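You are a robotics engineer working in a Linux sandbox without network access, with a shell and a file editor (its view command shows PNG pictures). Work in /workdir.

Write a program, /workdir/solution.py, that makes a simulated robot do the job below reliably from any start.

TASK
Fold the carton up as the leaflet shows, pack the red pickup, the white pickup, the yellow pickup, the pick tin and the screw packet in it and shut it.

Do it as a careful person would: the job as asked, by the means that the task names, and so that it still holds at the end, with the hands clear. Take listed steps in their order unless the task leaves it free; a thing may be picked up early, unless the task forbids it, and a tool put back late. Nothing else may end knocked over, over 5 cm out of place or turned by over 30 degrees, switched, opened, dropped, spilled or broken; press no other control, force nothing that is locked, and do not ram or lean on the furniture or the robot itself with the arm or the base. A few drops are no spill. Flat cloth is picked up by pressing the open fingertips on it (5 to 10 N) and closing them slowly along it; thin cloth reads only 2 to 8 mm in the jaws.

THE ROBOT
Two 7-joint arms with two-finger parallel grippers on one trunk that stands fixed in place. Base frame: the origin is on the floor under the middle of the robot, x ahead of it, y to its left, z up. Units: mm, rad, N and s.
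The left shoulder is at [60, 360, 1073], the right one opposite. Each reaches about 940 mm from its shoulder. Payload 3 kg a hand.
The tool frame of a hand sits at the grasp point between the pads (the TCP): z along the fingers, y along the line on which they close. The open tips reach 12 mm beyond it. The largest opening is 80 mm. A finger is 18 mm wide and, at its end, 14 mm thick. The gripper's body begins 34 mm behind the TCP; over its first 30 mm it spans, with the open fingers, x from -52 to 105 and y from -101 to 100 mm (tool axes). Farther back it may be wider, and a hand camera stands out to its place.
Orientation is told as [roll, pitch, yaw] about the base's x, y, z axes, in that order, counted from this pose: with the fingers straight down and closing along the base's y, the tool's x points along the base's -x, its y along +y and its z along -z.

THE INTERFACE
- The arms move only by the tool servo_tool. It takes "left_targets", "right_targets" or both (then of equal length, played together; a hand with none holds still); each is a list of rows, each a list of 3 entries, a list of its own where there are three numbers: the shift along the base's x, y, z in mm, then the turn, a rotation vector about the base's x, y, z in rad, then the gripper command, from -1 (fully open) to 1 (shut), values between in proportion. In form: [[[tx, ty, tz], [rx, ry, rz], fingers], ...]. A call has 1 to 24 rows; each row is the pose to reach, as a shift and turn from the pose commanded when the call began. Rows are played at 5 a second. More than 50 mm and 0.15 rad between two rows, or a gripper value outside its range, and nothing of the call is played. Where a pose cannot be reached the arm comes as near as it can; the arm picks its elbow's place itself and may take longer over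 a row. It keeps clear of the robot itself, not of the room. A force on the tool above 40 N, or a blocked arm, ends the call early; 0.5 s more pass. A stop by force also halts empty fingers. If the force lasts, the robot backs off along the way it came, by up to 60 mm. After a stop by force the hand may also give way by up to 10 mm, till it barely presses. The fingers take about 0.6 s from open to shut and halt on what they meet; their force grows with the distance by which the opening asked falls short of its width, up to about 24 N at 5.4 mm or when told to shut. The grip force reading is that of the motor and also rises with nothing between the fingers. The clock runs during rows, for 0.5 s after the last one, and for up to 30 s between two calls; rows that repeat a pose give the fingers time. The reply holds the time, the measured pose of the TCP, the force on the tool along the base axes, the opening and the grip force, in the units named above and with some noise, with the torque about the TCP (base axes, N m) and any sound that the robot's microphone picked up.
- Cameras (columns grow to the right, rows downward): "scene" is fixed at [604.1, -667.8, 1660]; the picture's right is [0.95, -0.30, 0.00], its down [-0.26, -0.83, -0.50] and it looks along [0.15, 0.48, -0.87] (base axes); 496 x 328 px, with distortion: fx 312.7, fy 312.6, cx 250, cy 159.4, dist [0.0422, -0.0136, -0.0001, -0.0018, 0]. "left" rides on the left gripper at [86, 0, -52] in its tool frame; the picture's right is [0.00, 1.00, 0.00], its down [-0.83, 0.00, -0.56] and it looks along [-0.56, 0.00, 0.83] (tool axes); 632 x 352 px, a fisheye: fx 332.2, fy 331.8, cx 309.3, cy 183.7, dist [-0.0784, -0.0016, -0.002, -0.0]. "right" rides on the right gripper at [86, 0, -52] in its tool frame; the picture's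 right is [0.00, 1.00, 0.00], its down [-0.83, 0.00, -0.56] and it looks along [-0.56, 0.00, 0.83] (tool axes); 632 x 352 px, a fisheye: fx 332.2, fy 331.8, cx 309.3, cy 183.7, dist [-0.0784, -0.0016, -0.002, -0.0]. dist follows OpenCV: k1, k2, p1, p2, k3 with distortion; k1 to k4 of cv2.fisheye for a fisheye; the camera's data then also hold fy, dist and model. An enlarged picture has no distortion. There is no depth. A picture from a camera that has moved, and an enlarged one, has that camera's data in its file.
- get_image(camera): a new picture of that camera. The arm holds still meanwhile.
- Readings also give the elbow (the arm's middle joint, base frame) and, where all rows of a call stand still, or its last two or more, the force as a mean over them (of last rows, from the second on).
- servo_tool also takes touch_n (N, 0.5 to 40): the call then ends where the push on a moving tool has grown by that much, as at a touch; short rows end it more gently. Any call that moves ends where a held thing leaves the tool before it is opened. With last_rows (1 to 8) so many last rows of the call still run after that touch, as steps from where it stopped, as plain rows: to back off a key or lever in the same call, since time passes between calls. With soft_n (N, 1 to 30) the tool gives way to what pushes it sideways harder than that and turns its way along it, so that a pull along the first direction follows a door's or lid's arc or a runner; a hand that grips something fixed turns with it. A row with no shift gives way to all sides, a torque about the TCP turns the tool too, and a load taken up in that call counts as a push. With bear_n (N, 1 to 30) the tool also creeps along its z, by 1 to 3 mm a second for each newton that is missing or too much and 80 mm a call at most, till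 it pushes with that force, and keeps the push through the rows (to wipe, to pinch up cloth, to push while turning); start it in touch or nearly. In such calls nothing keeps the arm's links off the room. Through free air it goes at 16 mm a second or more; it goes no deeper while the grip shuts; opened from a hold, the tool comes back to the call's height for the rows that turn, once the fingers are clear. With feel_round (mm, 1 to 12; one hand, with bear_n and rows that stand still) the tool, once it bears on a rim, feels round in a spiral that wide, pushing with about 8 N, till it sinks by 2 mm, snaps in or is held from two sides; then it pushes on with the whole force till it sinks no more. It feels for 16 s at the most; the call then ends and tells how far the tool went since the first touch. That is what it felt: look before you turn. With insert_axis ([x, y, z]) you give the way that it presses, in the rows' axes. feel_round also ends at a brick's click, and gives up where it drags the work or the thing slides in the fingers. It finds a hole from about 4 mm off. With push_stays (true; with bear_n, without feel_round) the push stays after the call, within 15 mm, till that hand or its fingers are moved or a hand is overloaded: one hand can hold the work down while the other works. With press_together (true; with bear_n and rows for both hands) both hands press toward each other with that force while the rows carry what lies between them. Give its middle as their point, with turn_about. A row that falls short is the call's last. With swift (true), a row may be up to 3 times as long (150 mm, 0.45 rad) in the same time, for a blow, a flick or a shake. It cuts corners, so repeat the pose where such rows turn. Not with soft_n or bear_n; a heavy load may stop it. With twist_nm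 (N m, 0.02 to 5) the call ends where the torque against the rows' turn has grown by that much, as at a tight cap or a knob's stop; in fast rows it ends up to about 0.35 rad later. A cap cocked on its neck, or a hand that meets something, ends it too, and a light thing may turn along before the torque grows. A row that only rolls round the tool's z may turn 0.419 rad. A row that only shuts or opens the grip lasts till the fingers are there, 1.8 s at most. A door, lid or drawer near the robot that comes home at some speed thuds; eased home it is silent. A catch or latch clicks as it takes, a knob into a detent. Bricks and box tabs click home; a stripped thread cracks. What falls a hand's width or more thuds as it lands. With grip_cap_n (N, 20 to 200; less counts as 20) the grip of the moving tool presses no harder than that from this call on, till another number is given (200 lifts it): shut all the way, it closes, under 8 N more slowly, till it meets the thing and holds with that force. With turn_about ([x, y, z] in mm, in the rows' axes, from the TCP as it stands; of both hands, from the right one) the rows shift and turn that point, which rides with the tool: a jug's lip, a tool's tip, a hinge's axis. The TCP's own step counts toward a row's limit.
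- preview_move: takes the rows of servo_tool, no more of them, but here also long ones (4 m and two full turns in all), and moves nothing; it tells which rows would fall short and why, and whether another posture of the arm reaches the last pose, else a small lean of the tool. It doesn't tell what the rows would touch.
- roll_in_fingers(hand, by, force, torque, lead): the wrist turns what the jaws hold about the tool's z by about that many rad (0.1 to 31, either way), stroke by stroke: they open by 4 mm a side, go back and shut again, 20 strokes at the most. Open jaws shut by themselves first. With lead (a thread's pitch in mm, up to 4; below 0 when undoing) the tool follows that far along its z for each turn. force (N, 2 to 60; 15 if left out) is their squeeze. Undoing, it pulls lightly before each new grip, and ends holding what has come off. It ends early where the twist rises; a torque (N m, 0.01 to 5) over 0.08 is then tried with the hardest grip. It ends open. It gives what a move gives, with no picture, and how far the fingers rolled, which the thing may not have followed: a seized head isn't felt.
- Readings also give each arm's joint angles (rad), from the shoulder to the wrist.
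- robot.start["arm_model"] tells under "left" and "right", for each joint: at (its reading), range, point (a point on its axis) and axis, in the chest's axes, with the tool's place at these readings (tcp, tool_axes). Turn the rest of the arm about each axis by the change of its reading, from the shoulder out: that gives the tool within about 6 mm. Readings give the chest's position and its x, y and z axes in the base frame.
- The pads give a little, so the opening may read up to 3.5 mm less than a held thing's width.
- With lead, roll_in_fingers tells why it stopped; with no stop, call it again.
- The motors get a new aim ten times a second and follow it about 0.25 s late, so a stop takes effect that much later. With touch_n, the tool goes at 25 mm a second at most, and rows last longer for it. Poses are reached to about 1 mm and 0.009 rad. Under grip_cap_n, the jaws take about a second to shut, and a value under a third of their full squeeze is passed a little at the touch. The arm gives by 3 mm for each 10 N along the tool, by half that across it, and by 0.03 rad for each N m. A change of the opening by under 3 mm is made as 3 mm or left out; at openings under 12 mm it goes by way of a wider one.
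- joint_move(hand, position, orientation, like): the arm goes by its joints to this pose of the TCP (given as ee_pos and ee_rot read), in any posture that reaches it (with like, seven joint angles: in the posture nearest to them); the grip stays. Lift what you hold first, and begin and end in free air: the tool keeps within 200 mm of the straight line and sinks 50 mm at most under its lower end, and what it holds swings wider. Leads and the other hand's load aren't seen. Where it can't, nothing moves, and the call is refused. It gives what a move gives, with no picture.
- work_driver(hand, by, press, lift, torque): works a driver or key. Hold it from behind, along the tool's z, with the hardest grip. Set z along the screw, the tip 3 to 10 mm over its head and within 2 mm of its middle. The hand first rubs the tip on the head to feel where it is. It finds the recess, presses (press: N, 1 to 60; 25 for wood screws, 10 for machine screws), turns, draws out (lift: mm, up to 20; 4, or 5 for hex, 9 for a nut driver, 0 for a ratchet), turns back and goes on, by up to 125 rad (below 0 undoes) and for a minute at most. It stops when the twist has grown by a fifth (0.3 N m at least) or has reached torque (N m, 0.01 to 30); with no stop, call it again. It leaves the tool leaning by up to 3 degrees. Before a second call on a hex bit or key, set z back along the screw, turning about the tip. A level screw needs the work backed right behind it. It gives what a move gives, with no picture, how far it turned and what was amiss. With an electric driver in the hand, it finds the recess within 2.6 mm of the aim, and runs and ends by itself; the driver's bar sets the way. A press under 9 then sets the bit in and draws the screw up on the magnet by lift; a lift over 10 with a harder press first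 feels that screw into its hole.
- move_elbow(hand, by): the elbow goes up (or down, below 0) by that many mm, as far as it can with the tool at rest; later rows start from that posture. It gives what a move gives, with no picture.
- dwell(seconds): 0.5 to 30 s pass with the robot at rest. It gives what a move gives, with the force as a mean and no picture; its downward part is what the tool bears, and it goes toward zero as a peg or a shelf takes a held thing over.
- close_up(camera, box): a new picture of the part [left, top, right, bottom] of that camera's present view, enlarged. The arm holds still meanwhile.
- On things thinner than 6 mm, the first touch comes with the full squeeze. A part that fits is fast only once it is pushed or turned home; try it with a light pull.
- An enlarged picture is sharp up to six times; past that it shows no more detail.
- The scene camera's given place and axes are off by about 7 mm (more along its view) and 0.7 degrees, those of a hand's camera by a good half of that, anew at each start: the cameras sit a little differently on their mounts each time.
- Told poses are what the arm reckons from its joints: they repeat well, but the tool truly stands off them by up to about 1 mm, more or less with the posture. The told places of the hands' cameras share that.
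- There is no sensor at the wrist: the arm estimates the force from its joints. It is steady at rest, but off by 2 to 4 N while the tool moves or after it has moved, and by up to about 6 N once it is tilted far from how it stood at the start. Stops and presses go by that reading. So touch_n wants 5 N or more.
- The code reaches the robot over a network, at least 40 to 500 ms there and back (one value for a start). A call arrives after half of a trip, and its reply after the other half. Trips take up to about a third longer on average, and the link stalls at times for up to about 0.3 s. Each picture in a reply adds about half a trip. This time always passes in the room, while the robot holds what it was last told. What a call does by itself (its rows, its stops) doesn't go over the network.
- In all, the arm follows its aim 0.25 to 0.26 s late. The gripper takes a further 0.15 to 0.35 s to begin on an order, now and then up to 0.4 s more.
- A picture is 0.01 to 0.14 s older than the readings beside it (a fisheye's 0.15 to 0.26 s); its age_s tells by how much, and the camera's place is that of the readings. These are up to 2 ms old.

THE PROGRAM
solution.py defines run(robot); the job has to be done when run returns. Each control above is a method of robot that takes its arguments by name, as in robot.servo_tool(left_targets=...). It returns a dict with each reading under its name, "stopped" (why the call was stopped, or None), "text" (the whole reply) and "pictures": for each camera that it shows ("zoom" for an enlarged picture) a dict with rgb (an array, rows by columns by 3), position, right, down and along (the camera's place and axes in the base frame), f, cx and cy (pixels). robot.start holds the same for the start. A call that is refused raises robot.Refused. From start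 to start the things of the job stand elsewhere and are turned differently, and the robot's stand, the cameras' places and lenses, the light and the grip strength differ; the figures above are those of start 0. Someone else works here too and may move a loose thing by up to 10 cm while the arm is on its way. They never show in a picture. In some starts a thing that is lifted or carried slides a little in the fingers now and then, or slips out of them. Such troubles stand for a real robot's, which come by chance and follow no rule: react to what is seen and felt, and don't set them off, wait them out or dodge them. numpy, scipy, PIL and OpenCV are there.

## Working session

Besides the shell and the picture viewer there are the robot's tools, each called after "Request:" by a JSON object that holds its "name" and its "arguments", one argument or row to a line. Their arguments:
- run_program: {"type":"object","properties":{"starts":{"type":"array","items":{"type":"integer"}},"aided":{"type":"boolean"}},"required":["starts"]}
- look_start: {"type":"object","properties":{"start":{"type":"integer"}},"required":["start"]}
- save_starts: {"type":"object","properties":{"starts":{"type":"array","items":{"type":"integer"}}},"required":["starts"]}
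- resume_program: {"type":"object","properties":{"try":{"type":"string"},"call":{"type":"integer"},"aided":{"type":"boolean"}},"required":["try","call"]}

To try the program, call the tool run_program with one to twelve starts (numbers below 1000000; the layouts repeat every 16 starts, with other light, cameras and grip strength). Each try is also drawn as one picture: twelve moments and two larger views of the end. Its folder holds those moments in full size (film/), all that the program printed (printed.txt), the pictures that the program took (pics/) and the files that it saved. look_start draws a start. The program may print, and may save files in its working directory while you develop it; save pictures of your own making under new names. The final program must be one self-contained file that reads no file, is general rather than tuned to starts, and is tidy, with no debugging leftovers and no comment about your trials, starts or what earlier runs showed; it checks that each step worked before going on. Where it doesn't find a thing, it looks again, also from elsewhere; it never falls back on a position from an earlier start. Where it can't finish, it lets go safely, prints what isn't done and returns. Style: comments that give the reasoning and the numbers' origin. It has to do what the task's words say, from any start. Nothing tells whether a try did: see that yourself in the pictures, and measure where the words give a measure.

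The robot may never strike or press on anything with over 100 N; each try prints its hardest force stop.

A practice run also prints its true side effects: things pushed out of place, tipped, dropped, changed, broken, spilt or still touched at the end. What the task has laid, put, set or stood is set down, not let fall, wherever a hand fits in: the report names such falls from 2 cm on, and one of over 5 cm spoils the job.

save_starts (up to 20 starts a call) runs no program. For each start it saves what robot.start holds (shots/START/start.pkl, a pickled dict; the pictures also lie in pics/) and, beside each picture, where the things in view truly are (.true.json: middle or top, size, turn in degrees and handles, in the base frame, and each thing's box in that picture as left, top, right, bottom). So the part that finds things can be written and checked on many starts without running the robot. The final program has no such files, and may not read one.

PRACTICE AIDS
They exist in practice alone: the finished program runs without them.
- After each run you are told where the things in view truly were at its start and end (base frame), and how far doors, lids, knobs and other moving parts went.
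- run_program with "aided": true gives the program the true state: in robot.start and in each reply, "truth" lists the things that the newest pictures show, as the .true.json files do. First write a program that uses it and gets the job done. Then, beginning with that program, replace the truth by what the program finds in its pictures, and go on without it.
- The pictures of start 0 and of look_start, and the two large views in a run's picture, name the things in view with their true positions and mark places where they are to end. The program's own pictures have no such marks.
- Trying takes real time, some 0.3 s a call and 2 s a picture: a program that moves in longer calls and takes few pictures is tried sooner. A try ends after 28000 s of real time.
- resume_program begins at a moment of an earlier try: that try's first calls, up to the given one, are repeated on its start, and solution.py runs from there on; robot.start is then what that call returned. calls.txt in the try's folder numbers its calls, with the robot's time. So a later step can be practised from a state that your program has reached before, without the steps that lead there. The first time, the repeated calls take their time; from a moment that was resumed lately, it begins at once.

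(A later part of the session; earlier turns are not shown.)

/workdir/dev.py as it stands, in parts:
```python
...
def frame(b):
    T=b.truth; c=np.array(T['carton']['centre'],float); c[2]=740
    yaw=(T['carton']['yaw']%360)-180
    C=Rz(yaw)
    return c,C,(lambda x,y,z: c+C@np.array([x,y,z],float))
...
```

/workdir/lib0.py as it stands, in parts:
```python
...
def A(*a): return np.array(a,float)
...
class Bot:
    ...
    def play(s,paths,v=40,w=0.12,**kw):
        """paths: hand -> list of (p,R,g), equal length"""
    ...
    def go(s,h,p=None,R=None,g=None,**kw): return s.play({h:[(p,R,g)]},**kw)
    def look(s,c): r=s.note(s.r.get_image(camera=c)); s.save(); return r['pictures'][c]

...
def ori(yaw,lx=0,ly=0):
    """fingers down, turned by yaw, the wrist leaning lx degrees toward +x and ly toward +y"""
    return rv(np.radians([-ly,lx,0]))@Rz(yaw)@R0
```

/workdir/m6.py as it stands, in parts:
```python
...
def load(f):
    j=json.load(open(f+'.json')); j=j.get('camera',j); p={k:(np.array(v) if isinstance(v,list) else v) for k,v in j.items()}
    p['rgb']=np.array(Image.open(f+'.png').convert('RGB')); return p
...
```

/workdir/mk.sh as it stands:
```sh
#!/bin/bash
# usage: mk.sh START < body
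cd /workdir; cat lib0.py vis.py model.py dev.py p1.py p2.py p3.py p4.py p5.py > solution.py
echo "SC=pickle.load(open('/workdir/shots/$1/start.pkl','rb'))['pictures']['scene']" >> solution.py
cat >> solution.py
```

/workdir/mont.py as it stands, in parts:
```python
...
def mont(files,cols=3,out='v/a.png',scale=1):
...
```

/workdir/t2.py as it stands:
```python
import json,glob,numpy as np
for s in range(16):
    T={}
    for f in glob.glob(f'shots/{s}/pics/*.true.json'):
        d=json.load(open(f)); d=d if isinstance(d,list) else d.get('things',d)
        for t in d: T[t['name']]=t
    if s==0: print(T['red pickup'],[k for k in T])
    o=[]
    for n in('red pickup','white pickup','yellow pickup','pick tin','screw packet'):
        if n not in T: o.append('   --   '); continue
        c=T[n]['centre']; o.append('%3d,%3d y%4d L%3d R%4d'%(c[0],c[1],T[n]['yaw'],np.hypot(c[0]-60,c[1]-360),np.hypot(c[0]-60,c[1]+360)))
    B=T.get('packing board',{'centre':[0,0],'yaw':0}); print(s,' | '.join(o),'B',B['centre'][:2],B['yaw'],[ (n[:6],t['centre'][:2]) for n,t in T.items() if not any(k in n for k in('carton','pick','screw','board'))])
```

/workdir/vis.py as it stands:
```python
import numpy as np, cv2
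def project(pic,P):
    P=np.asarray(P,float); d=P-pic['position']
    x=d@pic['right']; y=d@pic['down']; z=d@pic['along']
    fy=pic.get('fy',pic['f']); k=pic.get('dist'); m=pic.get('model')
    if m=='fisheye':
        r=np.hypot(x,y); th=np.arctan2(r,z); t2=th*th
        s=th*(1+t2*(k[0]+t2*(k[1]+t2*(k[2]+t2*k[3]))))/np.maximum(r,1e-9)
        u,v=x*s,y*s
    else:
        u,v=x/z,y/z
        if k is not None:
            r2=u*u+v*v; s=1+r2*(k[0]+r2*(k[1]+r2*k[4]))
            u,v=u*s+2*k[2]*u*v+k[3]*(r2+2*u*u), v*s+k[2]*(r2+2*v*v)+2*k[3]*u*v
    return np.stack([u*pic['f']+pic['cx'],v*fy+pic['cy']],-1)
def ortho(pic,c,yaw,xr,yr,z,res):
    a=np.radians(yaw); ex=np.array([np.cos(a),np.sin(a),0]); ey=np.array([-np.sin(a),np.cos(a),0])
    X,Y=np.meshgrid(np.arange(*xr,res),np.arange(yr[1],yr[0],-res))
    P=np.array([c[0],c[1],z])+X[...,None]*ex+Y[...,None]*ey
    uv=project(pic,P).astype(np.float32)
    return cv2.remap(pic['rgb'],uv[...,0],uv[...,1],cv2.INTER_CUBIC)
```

Request:
{"name": "resume_program", "arguments": {
  "try": "055_start15",
  "call": 307,
  "aided": true
}}

```text
start 15: the program ran to its end; ended at 700 s after 38 calls; force stops 0; side effects: none; picture: runs/057_start15/film.png
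truly, at the start (base frame, mm): carton middle [699.0, -320.0, 741.0], turned 163.0 degrees; red pickup middle [829.0, 22.0, 758.0], turned -86.0 degrees; carton inside top [699.0, -321.0, 743.0], turned 163.0 degrees; white pickup middle [771.0, 15.0, 758.0], turned -95.0 degrees; yellow pickup middle [713.0, 7.0, 758.0], turned -88.0 degrees; pick tin middle [640.0, 54.0, 757.0], turned -80.0 degrees; screw packet middle [639.0, -26.0, 757.0], turned -96.0 degrees; grey t-shirt middle [715.0, 306.0, 781.0], its own corners (two of the hem, then the upper outer ends) [[579.0, 350.0, 742.0], [715.0, 324.0, 741.0], [629.0, 229.0, 743.0], [645.0, 384.0, 741.0]], the middle of its top edge [854.0, 297.0, 749.0], 13% lying open; packing board middle [724.0, 13.0, 744.0], turned -90.0 degrees; carton right back ear middle [560.0, -393.0, 741.0], turned to 0.0 degrees (shut 90.0, open 0.0); carton right side middle [593.0, -287.0, 741.0], turned to 0.0 degrees (shut 90.0, open 0.0); carton right lid wing middle [538.0, -501.0, 741.0], turned to 0.0 degrees (shut 90.0, open 0.0); carton right front ear middle [626.0, -179.0, 741.0], turned to -0.0 degrees (shut 90.0, open 0.0); carton back wall middle [666.0, -426.0, 741.0], turned to -0.0 degrees (shut 90.0, open 0.0); carton inner wall middle [748.0, -160.0, 741.0], turned to 0.0 degrees (shut 90.0, open 0.0); carton lid middle [635.0, -527.0, 741.0], turned to -0.0 degrees (shut 90.0, open 0.0)
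truly, at the end (base frame, mm): carton middle [613.0, -168.0, 741.0], turned -180.0 degrees; carton wall top middle [613.0, -85.0, 791.0], turned to 86.4 degrees (shut 90.0, open 0.0); carton front wall middle [613.0, -82.0, 766.0], turned to 89.4 degrees (shut 90.0, open 0.0); carton back wall middle [614.0, -256.0, 766.0], turned to 87.6 degrees (shut 90.0, open 0.0); carton inner wall middle [613.0, -89.0, 767.0], turned to 92.8 degrees (shut 90.0, open 0.0); carton lid middle [613.0, -175.0, 787.0], turned to 94.7 degrees (shut 90.0, open 0.0); carton lid flap middle [613.0, -93.0, 764.0], turned to 85.0 degrees (shut 90.0, open 0.0); carton right front ear middle [556.0, -85.0, 766.0], turned to 89.6 degrees (shut 90.0, open 0.0); carton right back ear middle [555.0, -252.0, 766.0], turned to 89.4 degrees (shut 90.0, open 0.0); carton right lid wing middle [531.0, -173.0, 768.0], turned to 90.4 degrees (shut 90.0, open 0.0); packing board middle [724.0, 13.0, 744.0], turned -90.0 degrees; carton right side middle [527.0, -168.0, 766.0], turned to 90.0 degrees (shut 90.0, open 0.0); carton left side middle [699.0, -168.0, 766.0], turned to 91.1 degrees (shut 90.0, open 0.0); grey t-shirt middle [715.0, 306.0, 781.0], its own corners (two of the hem, then the upper outer ends) [[579.0, 350.0, 742.0], [715.0, 324.0, 741.0], [629.0, 229.0, 743.0], [645.0, 384.0, 741.0]], the middle of its top edge [854.0, 297.0, 749.0], 13% lying open
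truly, parts that move: carton right back ear turns from 90 (shut) to 0 (open) degrees: 0 at the start, 0 to 92.8 on the way, 89.4 at the end; carton right side turns from 90 (shut) to 0 (open) degrees: 0 at the start, 0 to 90.1 on the way, 90 at the end; carton right lid wing turns from 90 (shut) to 0 (open) degrees: 0 at the start, 0 to 90.4 on the way, 90.4 at the end; carton right front ear turns from 90 (shut) to 0 (open) degrees: -0 at the start, -0 to 89.6 on the way, 89.6 at the end; carton back wall turns from 90 (shut) to 0 (open) degrees: -0 at the start, -0 to 90.6 on the way, 87.6 at the end; carton inner wall turns from 90 (shut) to 0 (open) degrees: 0 at the start, 0 to 92.8 on the way, 92.8 at the end; carton lid turns from 90 (shut) to 0 (open) degrees: -0 at the start, -1 to 94.7 on the way, 94.7 at the end; carton left side turns from 90 (shut) to 0 (open) degrees: 91.2 at the start, 91.1 to 91.2 on the way, 91.1 at the end
state from 055_start15
steady l e[0.9 0.0 4.1] F[-2 2 9] w80 LLW=90 LF=57 RLW=90 | 613 -173 741 y-180 t0
70 BW90 r e[-1.0 -0.5 0.1] F[-1 -4 2] w76 LLW=90 L=18 LF=57 RLW=90 | 613 -173 741 y-180 t0
turned BW91 r e[-0.9 0.1 -0.1] F[-1 -2 0] w76 LLW=90 L=23 LF=57 RLW=90 | 613 -174 741 y-180 t0
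slid BW91 r e[-1.2 0.2 0.6] F[-1 1 3] w76 LLW=90 L=37 LF=57 RLW=90 | 613 -174 741 y-180 t0
47 BW91 r e[-0.7 -0.6 0.8] F[0 -3 1] w76 LLW=90 L=41 LF=57 RLW=90 | 613 -174 741 y-180 t0
left off BW91 r e[-0.9 -0.2 0.4] F[-0 -2 1] w76 LLW=90 L=41 LF=57 RLW=90 | 613 -173 741 y-180 t0
fork BW91 r e[-0.7 0.2 0.3] F[-1 -0 4] w76 LLW=90 L=65 LF=57 RLW=90 | 613 -168 741 y180 t0
at l e[1.1 1.9 -0.5] F[3 7 -2] w80 LLW=90 L=62 LF=74 RLW=90 | 613 -168 741 y180 t0
(72, 2) BW91 l e[1.1 1.3 -0.9] F[1 4 -1] w80 LLW=90 L=62 LF=89 RLW=90 | 613 -168 741 y180 t0
(88, 4) BW91 l e[1.0 1.8 -0.9] F[3 5 -0] w80 LLW=90 L=63 LF=103 RLW=90 | 613 -168 741 y180 t0
(103, 6) BW91 l e[0.8 0.6 0.2] F[2 2 -1] w80 LLW=90 L=63 LF=119 RLW=90 | 613 -168 741 y-180 t0
17 BW91 r e[-0.2 -0.5 1.1] F[2 -4 4] w76 LLW=90 L=71 LF=122 RLW=90 | 613 -168 741 y-180 t0
 l e[1.0 0.2 0.1] F[2 3 0] w80 LLW=90 L=71 LF=122 RLW=90 | 613 -168 741 y-180 t0
13 BW91 r e[-0.6 -0.6 1.2] F[-1 -4 8] w76 LLW=90 L=74 LF=123 RLW=90 | 613 -168 741 y-180 t0
 l e[0.9 1.0 0.0] F[1 3 -2] w80 LLW=90 L=74 LF=123 RLW=90 | 613 -168 741 y-180 t0
10 BW91 r e[-0.6 -1.4 2.3] F[-2 -6 7] w76 LLW=90 L=76 LF=121 RLW=90 | 613 -168 741 y-180 t0
 l e[0.7 1.3 -1.2] F[2 4 -1] w80 LLW=90 L=76 LF=121 RLW=90 | 613 -168 741 y-180 t0
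left off BW90 r e[-0.6 0.0 0.5] F[-0 -1 3] w76 LLW=90 L=80 LF=96 RLW=90 | 613 -168 741 y-180 t0
4 BW89 r e[-0.8 0.5 0.5] F[0 -0 1] w76 LLW=90 L=86 LF=92 RLW=90 | 613 -168 741 y-180 t0
-1 BW88 r e[-0.4 -0.5 0.4] F[-1 0 2] w76 LLW=90 L=93 LF=87 RLW=90 | 613 -168 741 y-180 t0
-4 BW88 r e[-0.9 0.5 1.2] F[-3 -1 2] w76 LLW=90 L=94 LF=87 RLW=90 | 613 -168 741 y-180 t0
-7 BW89 r e[-0.5 0.3 4.2] F[-5 0 10] w76 LLW=90 L=94 LF=87 RLW=90 | 613 -168 741 y-180 t0
ease BW88 r e[-0.9 0.2 -0.5] F[-1 1 -2] w76 LLW=90 L=95 LF=85 RLW=90 | 613 -168 741 y-180 t0
off BW88 r e[-1.2 -0.6 -0.0] F[1 2 -2] w76 LLW=90 L=95 LF=85 RLW=90 | 613 -168 741 y-180 t0
wait BW88 r e[-1.0 -0.1 0.1] F[0 1 -1] w76 LLW=90 L=95 LF=85 RLW=90 | 613 -168 741 y-180 t0
wait BW88 r e[-1.0 -0.1 0.1] F[0 1 -1] w76 LLW=90 L=95 LF=85 RLW=90 | 613 -168 741 y-180 t0
```

View /workdir/runs/057_start15/film.png

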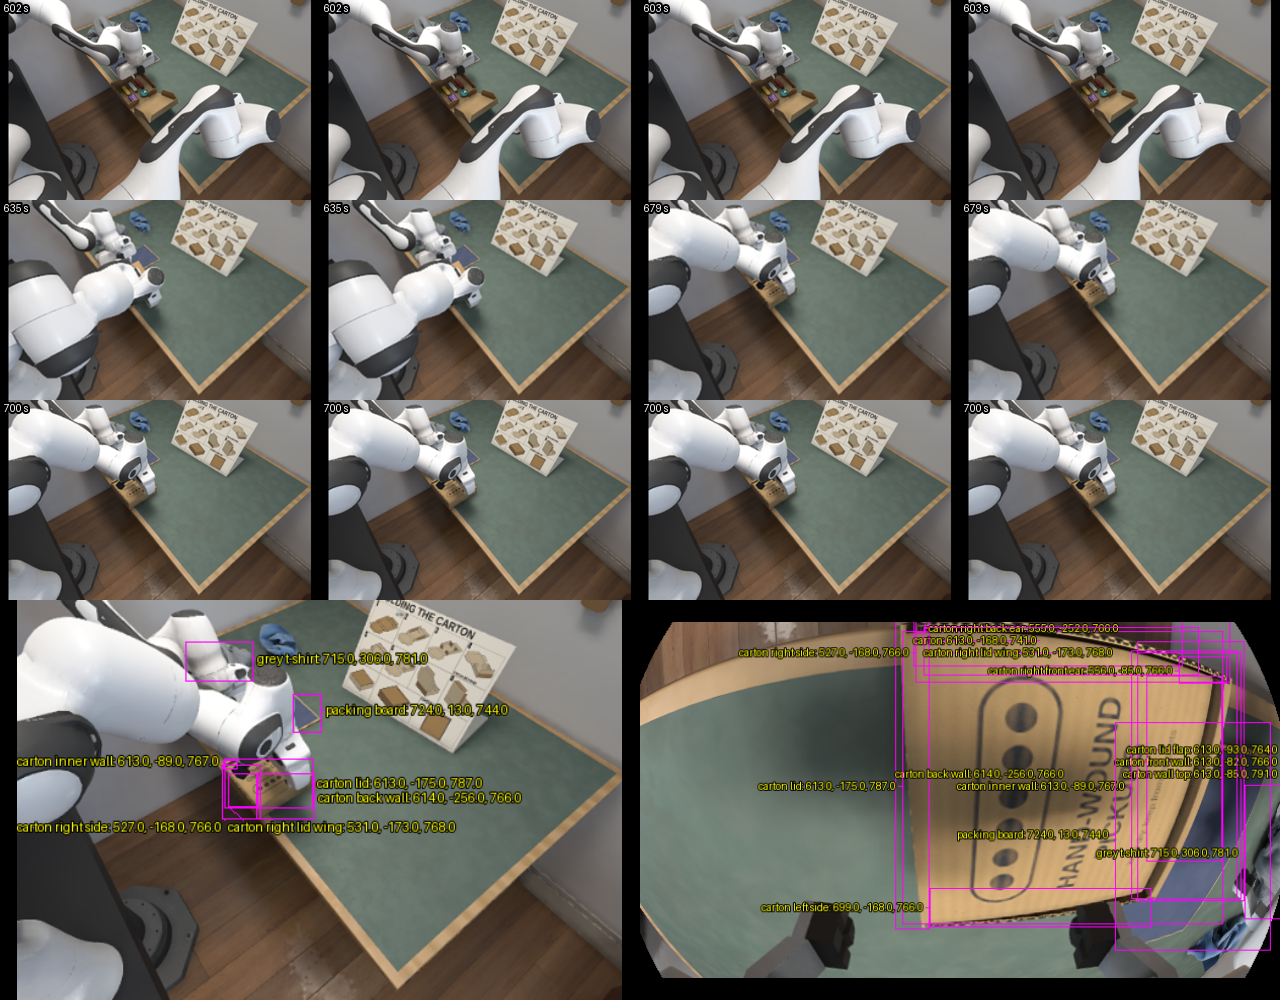

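```bash
cd /workdir
python3 mont.py 57
```

```text
runs/057_start15 8
```

View /workdir/v/a.png

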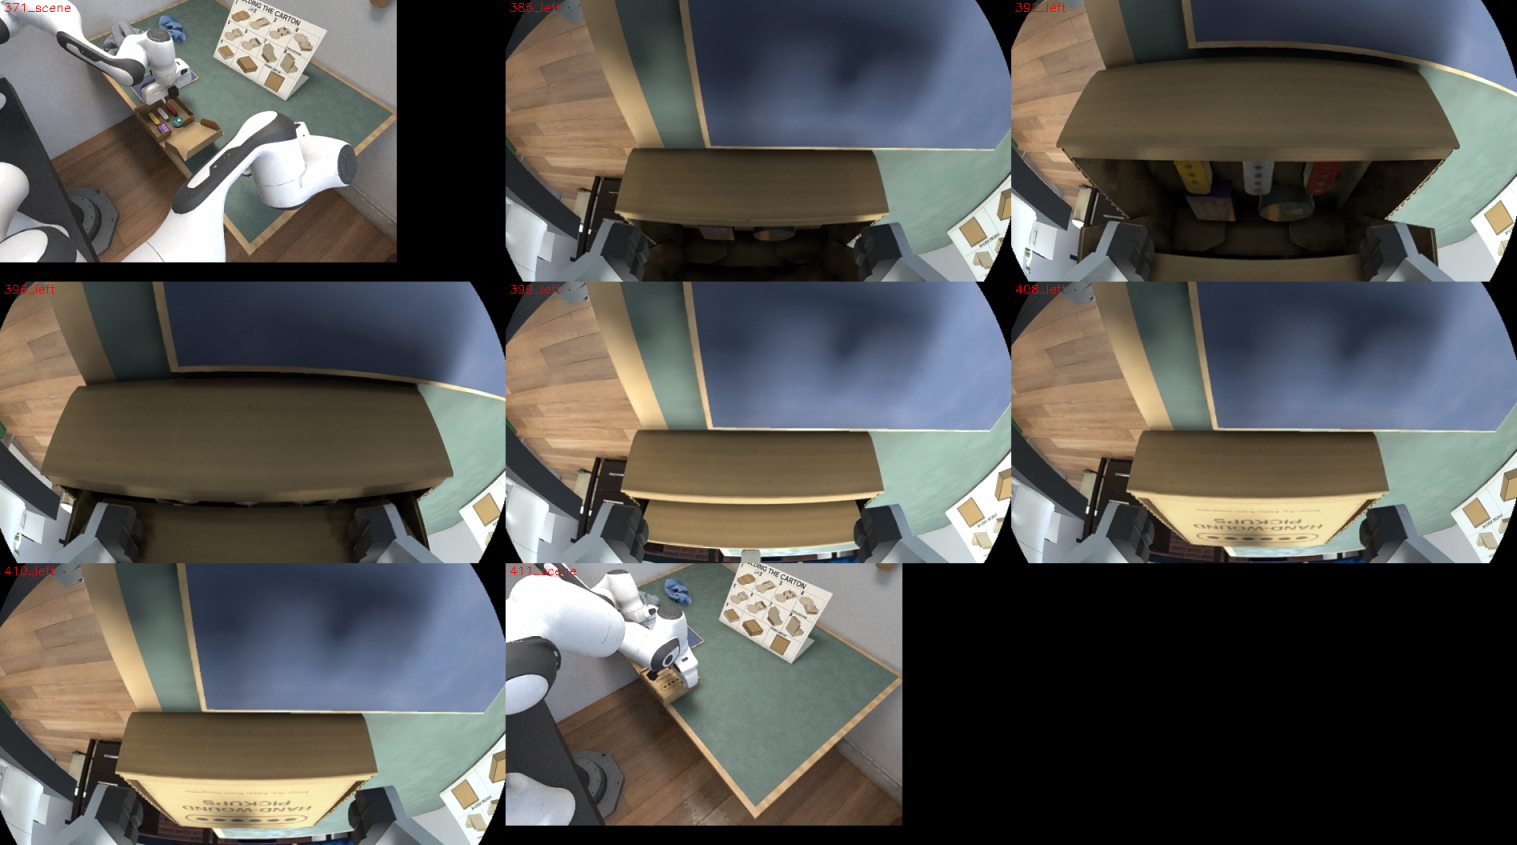

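```bash
cd /workdir; python3 - <<'E'
from mont import mont
mont([f'shots/{i}/pics/000_scene.png' for i in range(16)] if __import__('os').path.exists('shots/0/pics/000_scene.png') else [],cols=4,scale=.8)
E
ls shots/0/pics; python3 t2.py | head -40
```

```text
000_left.json
000_left.png
000_left.true.json
000_right.json
000_right.png
000_right.true.json
000_scene.json
000_scene.png
000_scene.true.json
{'name': 'red pickup', 'centre': [886.0, 119.0, 758.0], 'size': [80.0, 20.0, 17.0], 'yaw': -84.0, 'tilt': 0, 'foot_top_z': [749.0, 766.0], 'box': [205, 257, 250, 276]} ['carton', 'red pickup', 'carton inside', 'white pickup', 'yellow pickup', 'pick tin', 'screw packet', 'carton right side', 'carton right front ear', 'carton right back ear', 'grey t-shirt', 'carton front wall', 'carton wall top', 'carton back wall', 'carton right lid wing', 'carton inner wall']
0 886,119 y -84 L860 R 954 | 829,109 y -93 L808 R 900 | 771,100 y -86 L757 R 846 | 696,144 y -78 L671 R 811 | 698, 64 y -94 L703 R 766 B [0, 0] 0 [('grey t', [715.0, 356.0])]
1 874,105 y -84 L853 R 937 | 816, 95 y -93 L801 R 882 | 759, 86 y -86 L750 R 829 | 683,130 y -78 L664 R 792 | 686, 50 y -94 L698 R 748 B [769.0, 92.0] -88.0 [('grey t', [765.0, 306.0])]
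2 610,202 y  90 L572 R 786 | 668,206 y  81 L627 R 830 | 726,210 y  88 L682 R 876 | 797,158 y  96 L764 R 900 | 803,238 y  80 L752 R 953 B [715.0, 204.0] 86.0 [('grey t', [715.0, 456.0])]
3 619,231 y  77 L573 R 813 | 677,221 y  68 L632 R 847 | 734,211 y  75 L690 R 883 | 791,145 y  83 L761 R 888 | 815,222 y  67 L767 R 953 B [722.0, 209.0] 73.0 [('grey t', [715.0, 456.0])]
4 822,235 y -70 L772 R 966 | 768,212 y -79 L723 R 910 | 714,188 y -72 L676 R 853 | 630,213 y -64 L588 R 808 | 652,136 y -80 L632 R 772 B [0, 0] 0 []
5 826, 85 y-105 L813 R 885 | 769, 97 y-114 L756 R 843 | 711,108 y-107 L698 R 801 | 656,176 y -99 L623 R 801 | 630,100 y-115 L626 R 732 B [724.0, 110.0] -109.0 [('grey t', [715.0, 356.0])]
6 822,212 y -70 L776 R 952 | 769,189 y -79 L729 R 896 | 715,165 y -72 L683 R 839 | 631,190 y -64 L595 R 792 | 653,113 y -80 L642 R 758 B [0, 0] 0 []
7 820,141 y -87 L790 R 910 | 762,134 y -96 L737 R 858 | 704,127 y -89 L684 R 807 | 631,175 y -81 L600 R 782 | 629, 95 y -97 L627 R 728 B [0, 0] 0 [('grey t', [715.0, 356.0])]
8 840,157 y -94 L805 R 935 | 781,157 y-103 L749 R 887 | 723,157 y -96 L693 R 840 | 656,213 y -88 L613 R 826 | 645,133 y-104 L627 R 765 B [0, 0] 0 [('grey t', [715.0, 456.0])]
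9 820,116 y -74 L798 R 896 | 765, 96 y -83 L752 R 839 | 710, 77 y -76 L708 R 783 | 628,107 y -68 L621 R 735 | 644, 28 y -84 L671 R 701 B [720.0, 85.0] -78.0 [('grey t', [715.0, 356.0])]
10 694, 89 y 105 L689 R 776 | 749,108 y  96 L733 R 832 | 805,126 y 103 L780 R 889 | 886, 95 y 111 L867 R 943 | 871,173 y  95 L832 R 970 B [795.0, 118.0] 101.0 [('grey t', [715.0, 356.0])]
11 610,125 y  77 L598 R 733 | 668,116 y  68 L655 R 772 | 725,106 y  75 L711 R 812 | 782, 40 y  83 L789 R 825 | 806,117 y  67 L784 R 885 B [713.0, 104.0] 73.0 [('grey t', [715.0, 356.0])]
12 678, 94 y  94 L672 R 766 | 736,102 y  85 L723 R 818 | 794,109 y  92 L775 R 871 | 868, 63 y 100 L860 R 912 | 868,143 y  84 L836 R 951 B [0, 0] 0 []
13 832,117 y -81 L809 R 907 | 775,104 y -90 L759 R 852 | 717, 91 y -83 L709 R 796 | 640,131 y -75 L623 R 759 | 647, 51 y -91 L663 R 716 B [728.0, 98.0] -85.0 [('grey t', [715.0, 356.0])]
14 594,105 y  90 L591 R 708 | 653,109 y  81 L643 R 756 | 711,113 y  88 L696 R 804 | 782, 62 y  96 L781 R 836 | 787,142 y  80 L758 R 883 B [700.0, 108.0] 86.0 [('grey t', [715.0, 356.0])]
15 829, 22 y -86 L840 R 858 | 771, 15 y -95 L790 R 803 | 713,  7 y -88 L742 R 749 | 640, 54 y -80 L655 R 712 | 639,-26 y -96 L695 R 668 B [724.0, 13.0] -90.0 [('grey t', [715.0, 306.0])]
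```

View /workdir/v/a.png

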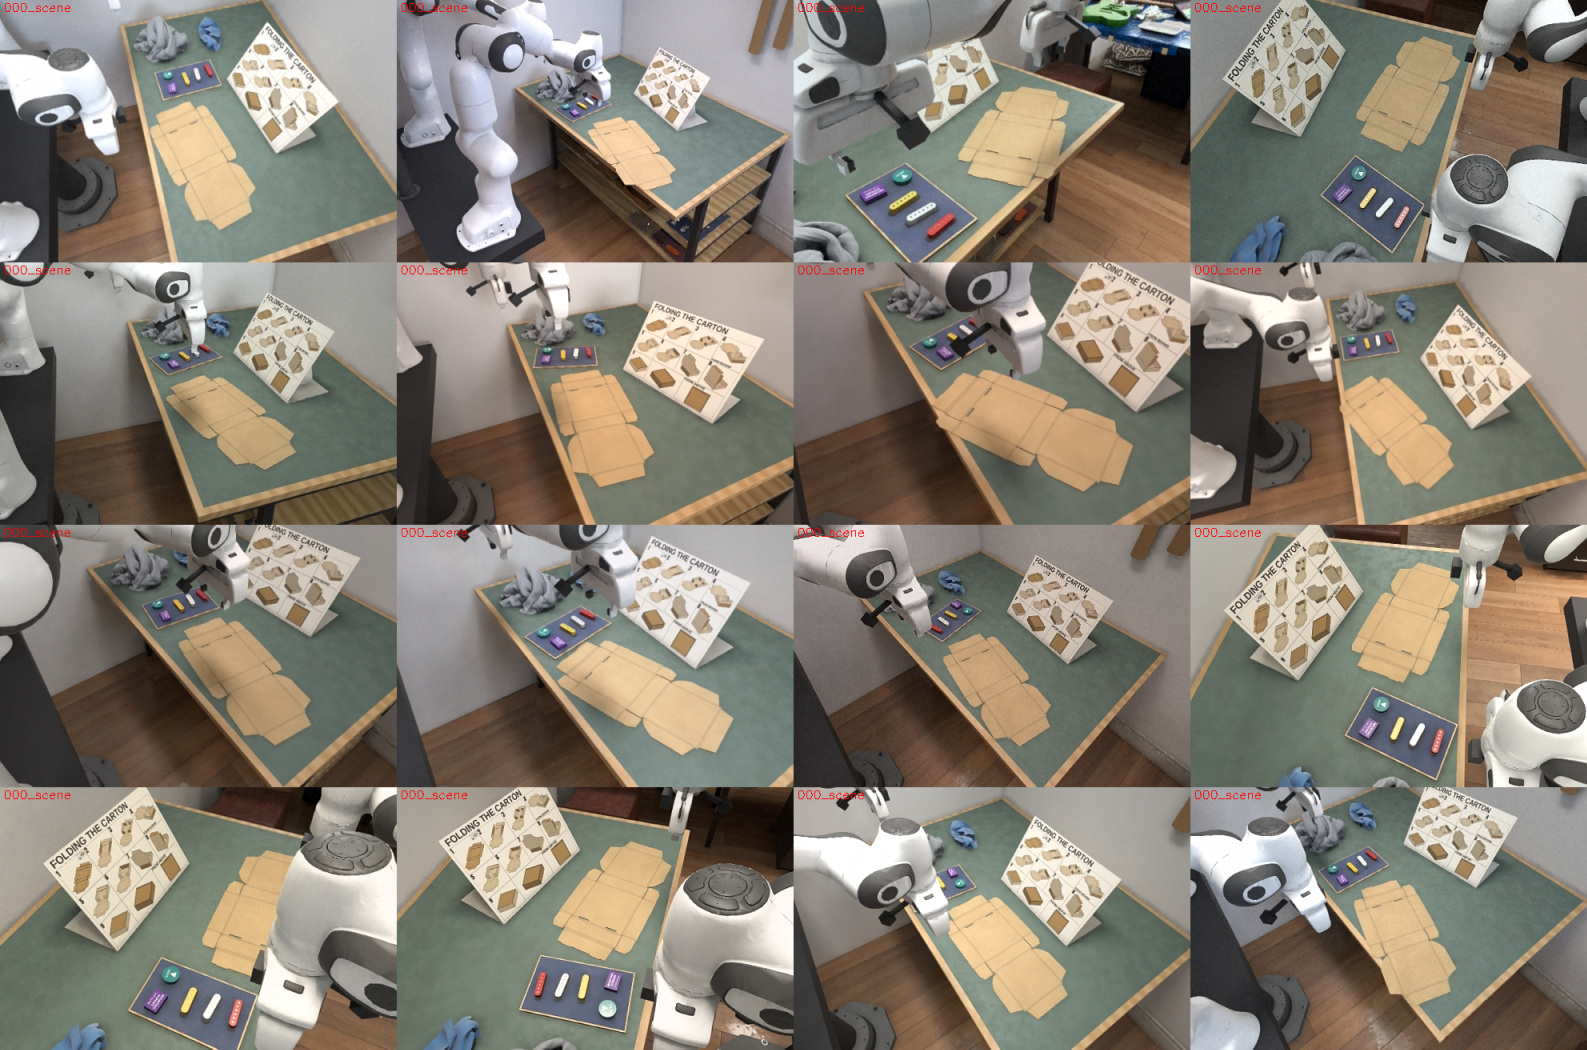

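```bash
cd /workdir; python3 - <<'E'
import json,glob,pickle
for i in range(16):
    T={}
    for f in glob.glob(f'shots/{i}/pics/*.true.json'):
        for t in json.load(open(f))['things']: T[t['name']]=t
    c=T['carton']; d=pickle.load(open(f'shots/{i}/start.pkl','rb'))
    print(i,c['centre'],c['yaw'],c['size'],T['red pickup']['size'],T['pick tin']['size'],d['left_ee_pos'],d['right_ee_pos'],d['left_ee_rot'],d['chest position'])
print(d.keys()); print({k:v for k,v in d['pictures']['left'].items() if k!='rgb'})
E
for r in 023 026 027 035 040 042; do echo == $r; sed -n '/^def run/,$p' runs/${r}_*/solution.py; done; cat runs/035*/printed.txt runs/040*/printed.txt | cut -c1-130
```

```text
0 [710.0, -218.0, 741.0] -169.0 [173.0, 173.0, 3.0] [80.0, 20.0, 17.0] [47.0, 47.0, 16.0] [561.2, 263.3, 1066.3] [468.7, -242.6, 1012.5] [0.0, 0.0, 0.0] [-0.1, 0.0, 1073.1]
1 [738.0, -274.0, 741.0] 164.0 [173.0, 173.0, 3.0] [80.0, 20.0, 17.0] [47.0, 47.0, 16.0] [608.4, 221.1, 1033.3] [573.8, -242.5, 1023.0] [0.0, 0.0, 0.0] [-0.0, -0.0, 1073.1]
2 [692.0, -173.0, 741.0] -158.0 [173.0, 173.0, 3.0] [80.0, 20.0, 17.0] [47.0, 47.0, 16.0] [580.9, 319.1, 1051.3] [594.9, -158.2, 1040.3] [0.0, 0.0, 0.0] [-0.2, 0.1, 1073.0]
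3 [742.0, -175.0, 741.0] 173.0 [173.0, 173.0, 3.0] [80.0, 20.0, 17.0] [47.0, 47.0, 16.0] [521.7, 253.1, 996.4] [524.5, -194.1, 973.5] [0.0, 0.0, 0.0] [-0.1, -0.0, 1073.0]
4 [731.0, -166.0, 741.0] -164.0 [173.0, 173.0, 3.0] [80.0, 20.0, 17.0] [47.0, 47.0, 16.0] [469.1, 238.0, 1068.5] [645.4, -137.8, 999.5] [0.002, 0.0, 0.0] [-0.0, -0.1, 1073.0]
5 [711.0, -220.0, 741.0] 172.0 [173.0, 173.0, 3.0] [80.0, 20.0, 17.0] [47.0, 47.0, 16.0] [504.6, 213.2, 982.1] [612.2, -177.0, 1066.0] [0.0, 0.0, 0.0] [-0.0, -0.0, 1073.0]
6 [697.0, -191.0, 741.0] -150.0 [173.0, 173.0, 3.0] [80.0, 20.0, 17.0] [47.0, 47.0, 16.0] [514.9, 294.3, 1029.9] [638.2, -273.7, 1013.4] [0.0, 0.002, -0.002] [-0.0, -0.1, 1073.0]
7 [696.0, -274.0, 741.0] -154.0 [173.0, 173.0, 3.0] [80.0, 20.0, 17.0] [47.0, 47.0, 16.0] [508.3, 273.1, 1024.2] [522.5, -179.0, 983.0] [0.0, -0.002, 0.0] [0.1, 0.1, 1073.0]
8 [721.0, -164.0, 741.0] 173.0 [173.0, 173.0, 3.0] [80.0, 20.0, 17.0] [47.0, 47.0, 16.0] [600.0, 350.4, 1039.4] [644.4, -163.0, 1034.0] [0.0, 0.0, 0.0] [-0.1, -0.0, 1072.9]
9 [722.0, -211.0, 741.0] -162.0 [173.0, 173.0, 3.0] [80.0, 20.0, 17.0] [47.0, 47.0, 16.0] [575.9, 260.0, 1023.7] [640.0, -222.6, 1060.4] [0.002, 0.002, -0.002] [-0.0, 0.2, 1073.0]
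10 [724.0, -227.0, 741.0] 170.0 [173.0, 173.0, 3.0] [80.0, 20.0, 17.0] [47.0, 47.0, 16.0] [517.2, 257.2, 1033.3] [503.6, -163.8, 1079.1] [0.0, -0.002, 0.0] [0.1, -0.0, 1073.0]
11 [758.0, -253.0, 741.0] 165.0 [173.0, 173.0, 3.0] [80.0, 20.0, 17.0] [47.0, 47.0, 16.0] [529.5, 235.6, 1015.7] [585.9, -185.7, 1045.0] [0.0, 0.0, -0.004] [-0.0, -0.0, 1073.1]
12 [715.0, -216.0, 741.0] -178.0 [173.0, 173.0, 3.0] [80.0, 20.0, 17.0] [47.0, 47.0, 16.0] [595.9, 181.3, 1061.0] [605.6, -221.0, 985.8] [0.0, 0.0, -0.002] [0.1, 0.1, 1073.1]
13 [736.0, -213.0, 741.0] 170.0 [173.0, 173.0, 3.0] [80.0, 20.0, 17.0] [47.0, 47.0, 16.0] [513.2, 225.3, 1067.4] [573.6, -267.0, 1061.1] [0.0, -0.002, -0.003] [-0.1, -0.1, 1073.1]
14 [752.0, -220.0, 741.0] -179.0 [173.0, 173.0, 3.0] [80.0, 20.0, 17.0] [47.0, 47.0, 16.0] [589.5, 260.2, 1044.6] [537.4, -230.5, 1012.8] [0.0, 0.0, -0.001] [0.0, 0.1, 1073.2]
15 [699.0, -320.0, 741.0] 163.0 [173.0, 173.0, 3.0] [80.0, 20.0, 17.0] [47.0, 47.0, 16.0] [644.4, 146.4, 989.0] [415.8, -304.9, 1005.8] [0.0, -0.002, -0.002] [0.0, -0.3, 1073.1]
dict_keys(['stopped', 'text', 'clock', 'left_ee_pos', 'left_ee_rot', 'left_contact_force', 'left_wrist_torque', 'left_grip_width', 'left_grasp_force', 'left_joint angles', 'left_elbow', 'right_ee_pos', 'right_ee_rot', 'right_contact_force', 'right_wrist_torque', 'right_grip_width', 'right_grasp_force', 'right_joint angles', 'right_elbow', 'chest position', 'chest axes', 'pictures', 'arm_model'])
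{'position': array([ 558.6,  146.4, 1041.2]), 'right': array([-3.e-04,  1.e+00, -5.e-04]), 'down': array([8.259e-01, 5.000e-04, 5.639e-01]), 'along': array([ 5.639e-01, -2.000e-04, -8.259e-01]), 'f': 332.2, 'cx': 309.3, 'cy': 183.7, 'fy': 331.8, 'dist': array([-0.0784, -0.0016, -0.002 , -0.    ]), 'model': 'fisheye', 'age_s': 0.205}
== 023
def run(robot):
    b=Bot(robot)
    view(b); shove(b,630); view(b)
    b.go(Rt,A(780,-200,900),ori(90,0,-10))
    sides1(b); sides2(b); b.look(Rt)
== 026
def run(robot):
    b=Bot(robot)
    c,C,W=view(b); shove(b,A(135,-70,0),A(-1,0,0),(627,c[1]-10),ori(0,-16)); 
    c,C,W=frame(b); shove(b,A(0,-340,0),A(0,1,0),(c[0],-294),ori(90))
    view(b)
    b.go(Rt,A(780,-330,900),ori(90,0,-10))
    sides(b)
    c,C,W=frame(b)
    for sg in(-1,1): ear(b,Rt,C@ori(90),sg,-1,142,22)
    free(b,L,90)
    hold(b,Rt,W(25,-50,3),C@ori(90,-10,-8),0,20); b.look(L)
    ear(b,L,toward(L,W(70,70,0),135),1,1,142,30)
    ear(b,L,ori(180,0,0)@np.eye(3) if 0 else C@ori(-90,0,10),-1,1,142,25)
    b.go(L,W(0,150,150),ori(-90,0,10)); b.look(L)
== 027
def run(robot):
    b=Bot(robot)
    c,C,W=frame(b)
    for sg in(-1,1): ear(b,Rt,C@ori(90),sg,-1,142,25)
    free(b,L,90)
    hold(b,Rt,W(25,-50,3),C@ori(90,-10,-8),0,20); b.look(L)
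    ear(b,L,toward(L,W(70,70,0),135),1,1,142,29)
    ear(b,L,C@ori(-90,0,10),-1,1,142,25)
    b.go(L,W(0,150,150),ori(-90,0,10)); b.look(L)
    roll(b)
== 035
def run(robot):
    b=Bot(robot); b.sync(L); SHOW[:]=['FW','WT','IW']
    chain_lift(b); roll(b)
    b.go(L,A(600,20,920)); SHOW[:]=['RLW','LLW','LF','L','BW']
    turn(b,180,(627,-354)); b.look(Rt); b.look('scene')
== 040
def run(robot):
    b=Bot(robot); SHOW[:]=['FW','WT','IW','RS','LS','RFE']
    roll(b)
== 042
def run(robot):
    b=Bot(robot); SHOW[:]=['RBE','LBE','RS']
    c,C,W=frame(b)
    for sg in(1,-1): fork(b,Rt,W(sg*86.5,-83,22),-C[:,1],-sg*C[:,0],C@ori(90,0,-8),36,66,158)
    SHOW[:]=['RLW','LLW','LF','L']
    take_flap(b)
state from 027_start15
push l e[2.1 5.1 1.1] F[0 13 3] w0  | 630 -293 741 y175 t0
up l e[0.2 0.2 0.0] F[1 4 -0] w0 FW=59 IW=8 WT=28 | 630 -294 741 y175 t0
rest l e[-0.2 -1.0 0.6] F[1 -0 0] w0 FW=26 WT=14 | 630 -293 741 y175 t0
curl l e[-0.2 -1.6 4.0] F[2 2 8] w38 FW=94 IW=14 WT=49 | 630 -293 741 y175 t0
alone l e[-0.2 -2.1 2.8] F[2 1 7] w38 FW=94 IW=13 WT=51 | 630 -293 741 y175 t0
pivot l e[0.8 -0.6 2.2] F[4 1 3] w38 FW=93 IW=10 WT=54 | 630 -299 741 y176 t0
50 l e[0.8 -2.9 8.9] F[2 2 14] w38 FW=93 IW=18 WT=61 | 630 -299 741 y176 t0
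38 l e[0.7 -3.7 18.4] F[-5 10 30] w37 FW=92 IW=26 WT=60 | 630 -299 741 y176 t0
   stopped: stopped in row 4 (left hand): the force on the tool passed its limit at 43 N (the readings are from after the stop); t
25 l e[0.0 0.0 0.0] F[2 2 7] w38 FW=91 IW=23 WT=64 | 631 -302 741 y176 t0
25 l e[-1.1 -0.8 0.3] F[3 -1 5] w28 FW=90 IW=47 WT=98 | 630 -292 741 y175 t0
15 l e[-0.1 -0.1 0.3] F[2 1 8] w29 FW=90 IW=54 WT=98 | 630 -290 741 y175 t0
15 l e[-0.1 0.8 -0.9] F[2 2 7] w24 FW=89 IW=62 WT=96 | 630 -292 741 y175 t0
10 l e[0.1 0.4 4.1] F[-0 5 15] w24 FW=89 IW=62 WT=96 | 630 -293 741 y174 t0
shut l e[0.3 0.1 3.9] F[-1 4 14] w22 FW=90 IW=74 WT=87 | 630 -293 741 y174 t0
roll -6 l e[0.1 0.3 2.6] F[2 1 11] w9 FW=90 IW=108 WT=72 | 630 -298 742 y175 t0
open l e[-0.3 1.4 -1.9] F[3 -1 1] w40 FW=54 IW=56 WT=53 | 628 -294 742 y175 t0
pinch r e[-1.1 0.5 0.2] F[0 -1 0] w3  | 627 -294 742 y175 t0
turned r e[-0.6 0.6 0.0] F[-2 1 -1] w3  | 626 -444 742 y0 t0
state from 035_start15
curl l e[0.0 -1.0 0.3] F[3 2 2] w40 FW=91 IW=5 LS=74 RFE=95 RS=76 WT=24 | 630 -293 741 y175 t0
77 l e[-0.0 -1.5 3.8] F[3 2 6] w40 FW=92 IW=10 LS=75 RFE=100 RS=76 WT=33 | 630 -293 741 y175 t0
66 l e[0.2 -2.4 5.4] F[3 1 9] w40 FW=92 IW=13 LS=77 RFE=103 RS=78 WT=43 | 630 -293 741 y175 t0
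57 l e[-0.2 -2.7 5.8] F[2 -0 9] w40 FW=88 IW=13 LS=81 RFE=102 RS=81 WT=62 | 630 -293 741 y175 t0
49 l e[-0.1 -3.3 8.6] F[2 -1 12] w40 FW=87 IW=13 LS=84 RFE=103 RS=84 WT=72 | 630 -293 741 y175 t0
[ 0.92189247  8.81689216 -1.5532311 ]
slide l e[1.6 1.1 3.6] F[2 8 6] w40 FW=91 IW=12 LS=86 RFE=108 RS=86 WT=73 | 630 -293 741 y175 t0
alone l e[0.7 -1.1 3.0] F[3 2 5] w40 FW=91 IW=11 LS=86 RFE=107 RS=86 WT=75 | 629 -294 741 y175 t0
pivot l e[1.1 -2.0 2.5] F[6 -0 5] w40 FW=91 IW=11 LS=86 RFE=106 RS=87 WT=77 | 629 -295 741 y175 t0
43 l e[1.1 -1.9 7.8] F[0 4 11] w39 FW=91 IW=12 LS=86 RFE=105 RS=89 WT=83 | 629 -295 741 y175 t0
35 l e[1.5 -2.3 13.4] F[-2 8 22] w39 FW=91 IW=21 LS=86 RFE=105 RS=90 WT=80 | 629 -295 741 y175 t0
28 l e[1.5 -2.8 6.9] F[4 0 6] w33 FW=90 IW=35 LS=86 RFE=92 RS=90 WT=94 | 629 -295 741 y176 t0
22 l e[0.6 -2.9 4.3] F[-0 -0 8] w29 FW=90 IW=43 LS=86 RFE=90 RS=90 WT=98 | 629 -293 741 y175 t0
   stopped: stopped in row 3 (left hand): the held thing left the tool; the commanded pose is now the measured one
14 l e[0.0 0.0 0.0] F[1 1 2] w29 FW=90 IW=50 LS=86 RFE=90 RS=90 WT=98 | 629 -293 741 y175 t0
shut l e[1.0 -3.8 9.2] F[-2 -3 14] w20 FW=89 IW=69 LS=86 RFE=90 RS=89 WT=92 | 630 -292 741 y175 t0
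roll -7 l e[1.3 -2.8 8.1] F[0 -2 11] w17 FW=89 IW=84 LS=86 RFE=90 RS=89 WT=82 | 630 -292 741 y175 t0
roll 5 l e[1.6 -1.7 6.7] F[-1 0 13] w9 FW=90 IW=105 LS=86 RFE=90 RS=89 WT=75 | 630 -295 742 y175 t0
   note: ['heard: click, click']
press l e[2.2 -2.1 19.6] F[-6 8 33] w9 FW=90 IW=100 LS=86 RFE=90 RS=89 WT=80 | 630 -295 742 y175 t0
ease l e[3.0 -2.5 19.3] F[1 0 1] w13 FW=90 IW=99 LS=86 RFE=90 RS=89 WT=80 | 631 -295 742 y175 t0
press -7 l e[1.4 -3.5 14.3] F[-1 3 22] w13 FW=90 IW=91 LS=86 RFE=90 RS=89 WT=88 | 631 -295 741 y175 t0
open l e[0.9 0.5 0.0] F[2 0 -1] w40 FW=89 IW=91 LS=86 RFE=90 RS=89 WT=88 | 631 -293 742 y175 t0
```

```bash
cd /workdir; ./mk.sh 15 <<'E'
def run(robot):
    b=Bot(robot); D=[]
    def shot(h,p,R):
        b.play({h:[(p,R,-1),(None,)]},v=48,w=.145); pic=b.look(h); D.append((h,pic,{k:v for k,v in b.last.items() if k not in('pictures','truth')},dict(b.truth)))
    b.go(L,A(480,300,1030))
    shot(Rt,A(790,-220,1000),ori(0,-20,0))
    c,C,W=frame(b); m=W(0,-75,0)[:2]
    shot(Rt,A(*(m+A(0,-40)),940),ori(90,0,20))
    shot(Rt,A(*(m+A(-90,0)),960),ori(180,-10,0))
    shot(Rt,A(*(m+A(-30,-30)),900),ori(90,-10,-15))
    shot(Rt,A(*(m+A(-10,0)),940),ori(0,10,0))
    b.go(Rt,A(560,-480,1000))
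    m=W(0,60,0)[:2]
    shot(L,A(m[0]-60,m[1]+60,950),ori(0,0,15))
    shot(L,A(m[0]-60,m[1]+60,930),ori(-90,-10,0))
    shot(L,A(m[0]-120,m[1]+60,950),ori(-170,-10,15))
    shot(L,A(720,130,950),ori(-90,0,-15))
    pickle.dump(D,open('data.pkl','wb'))
E
```

```text
(no output)
```

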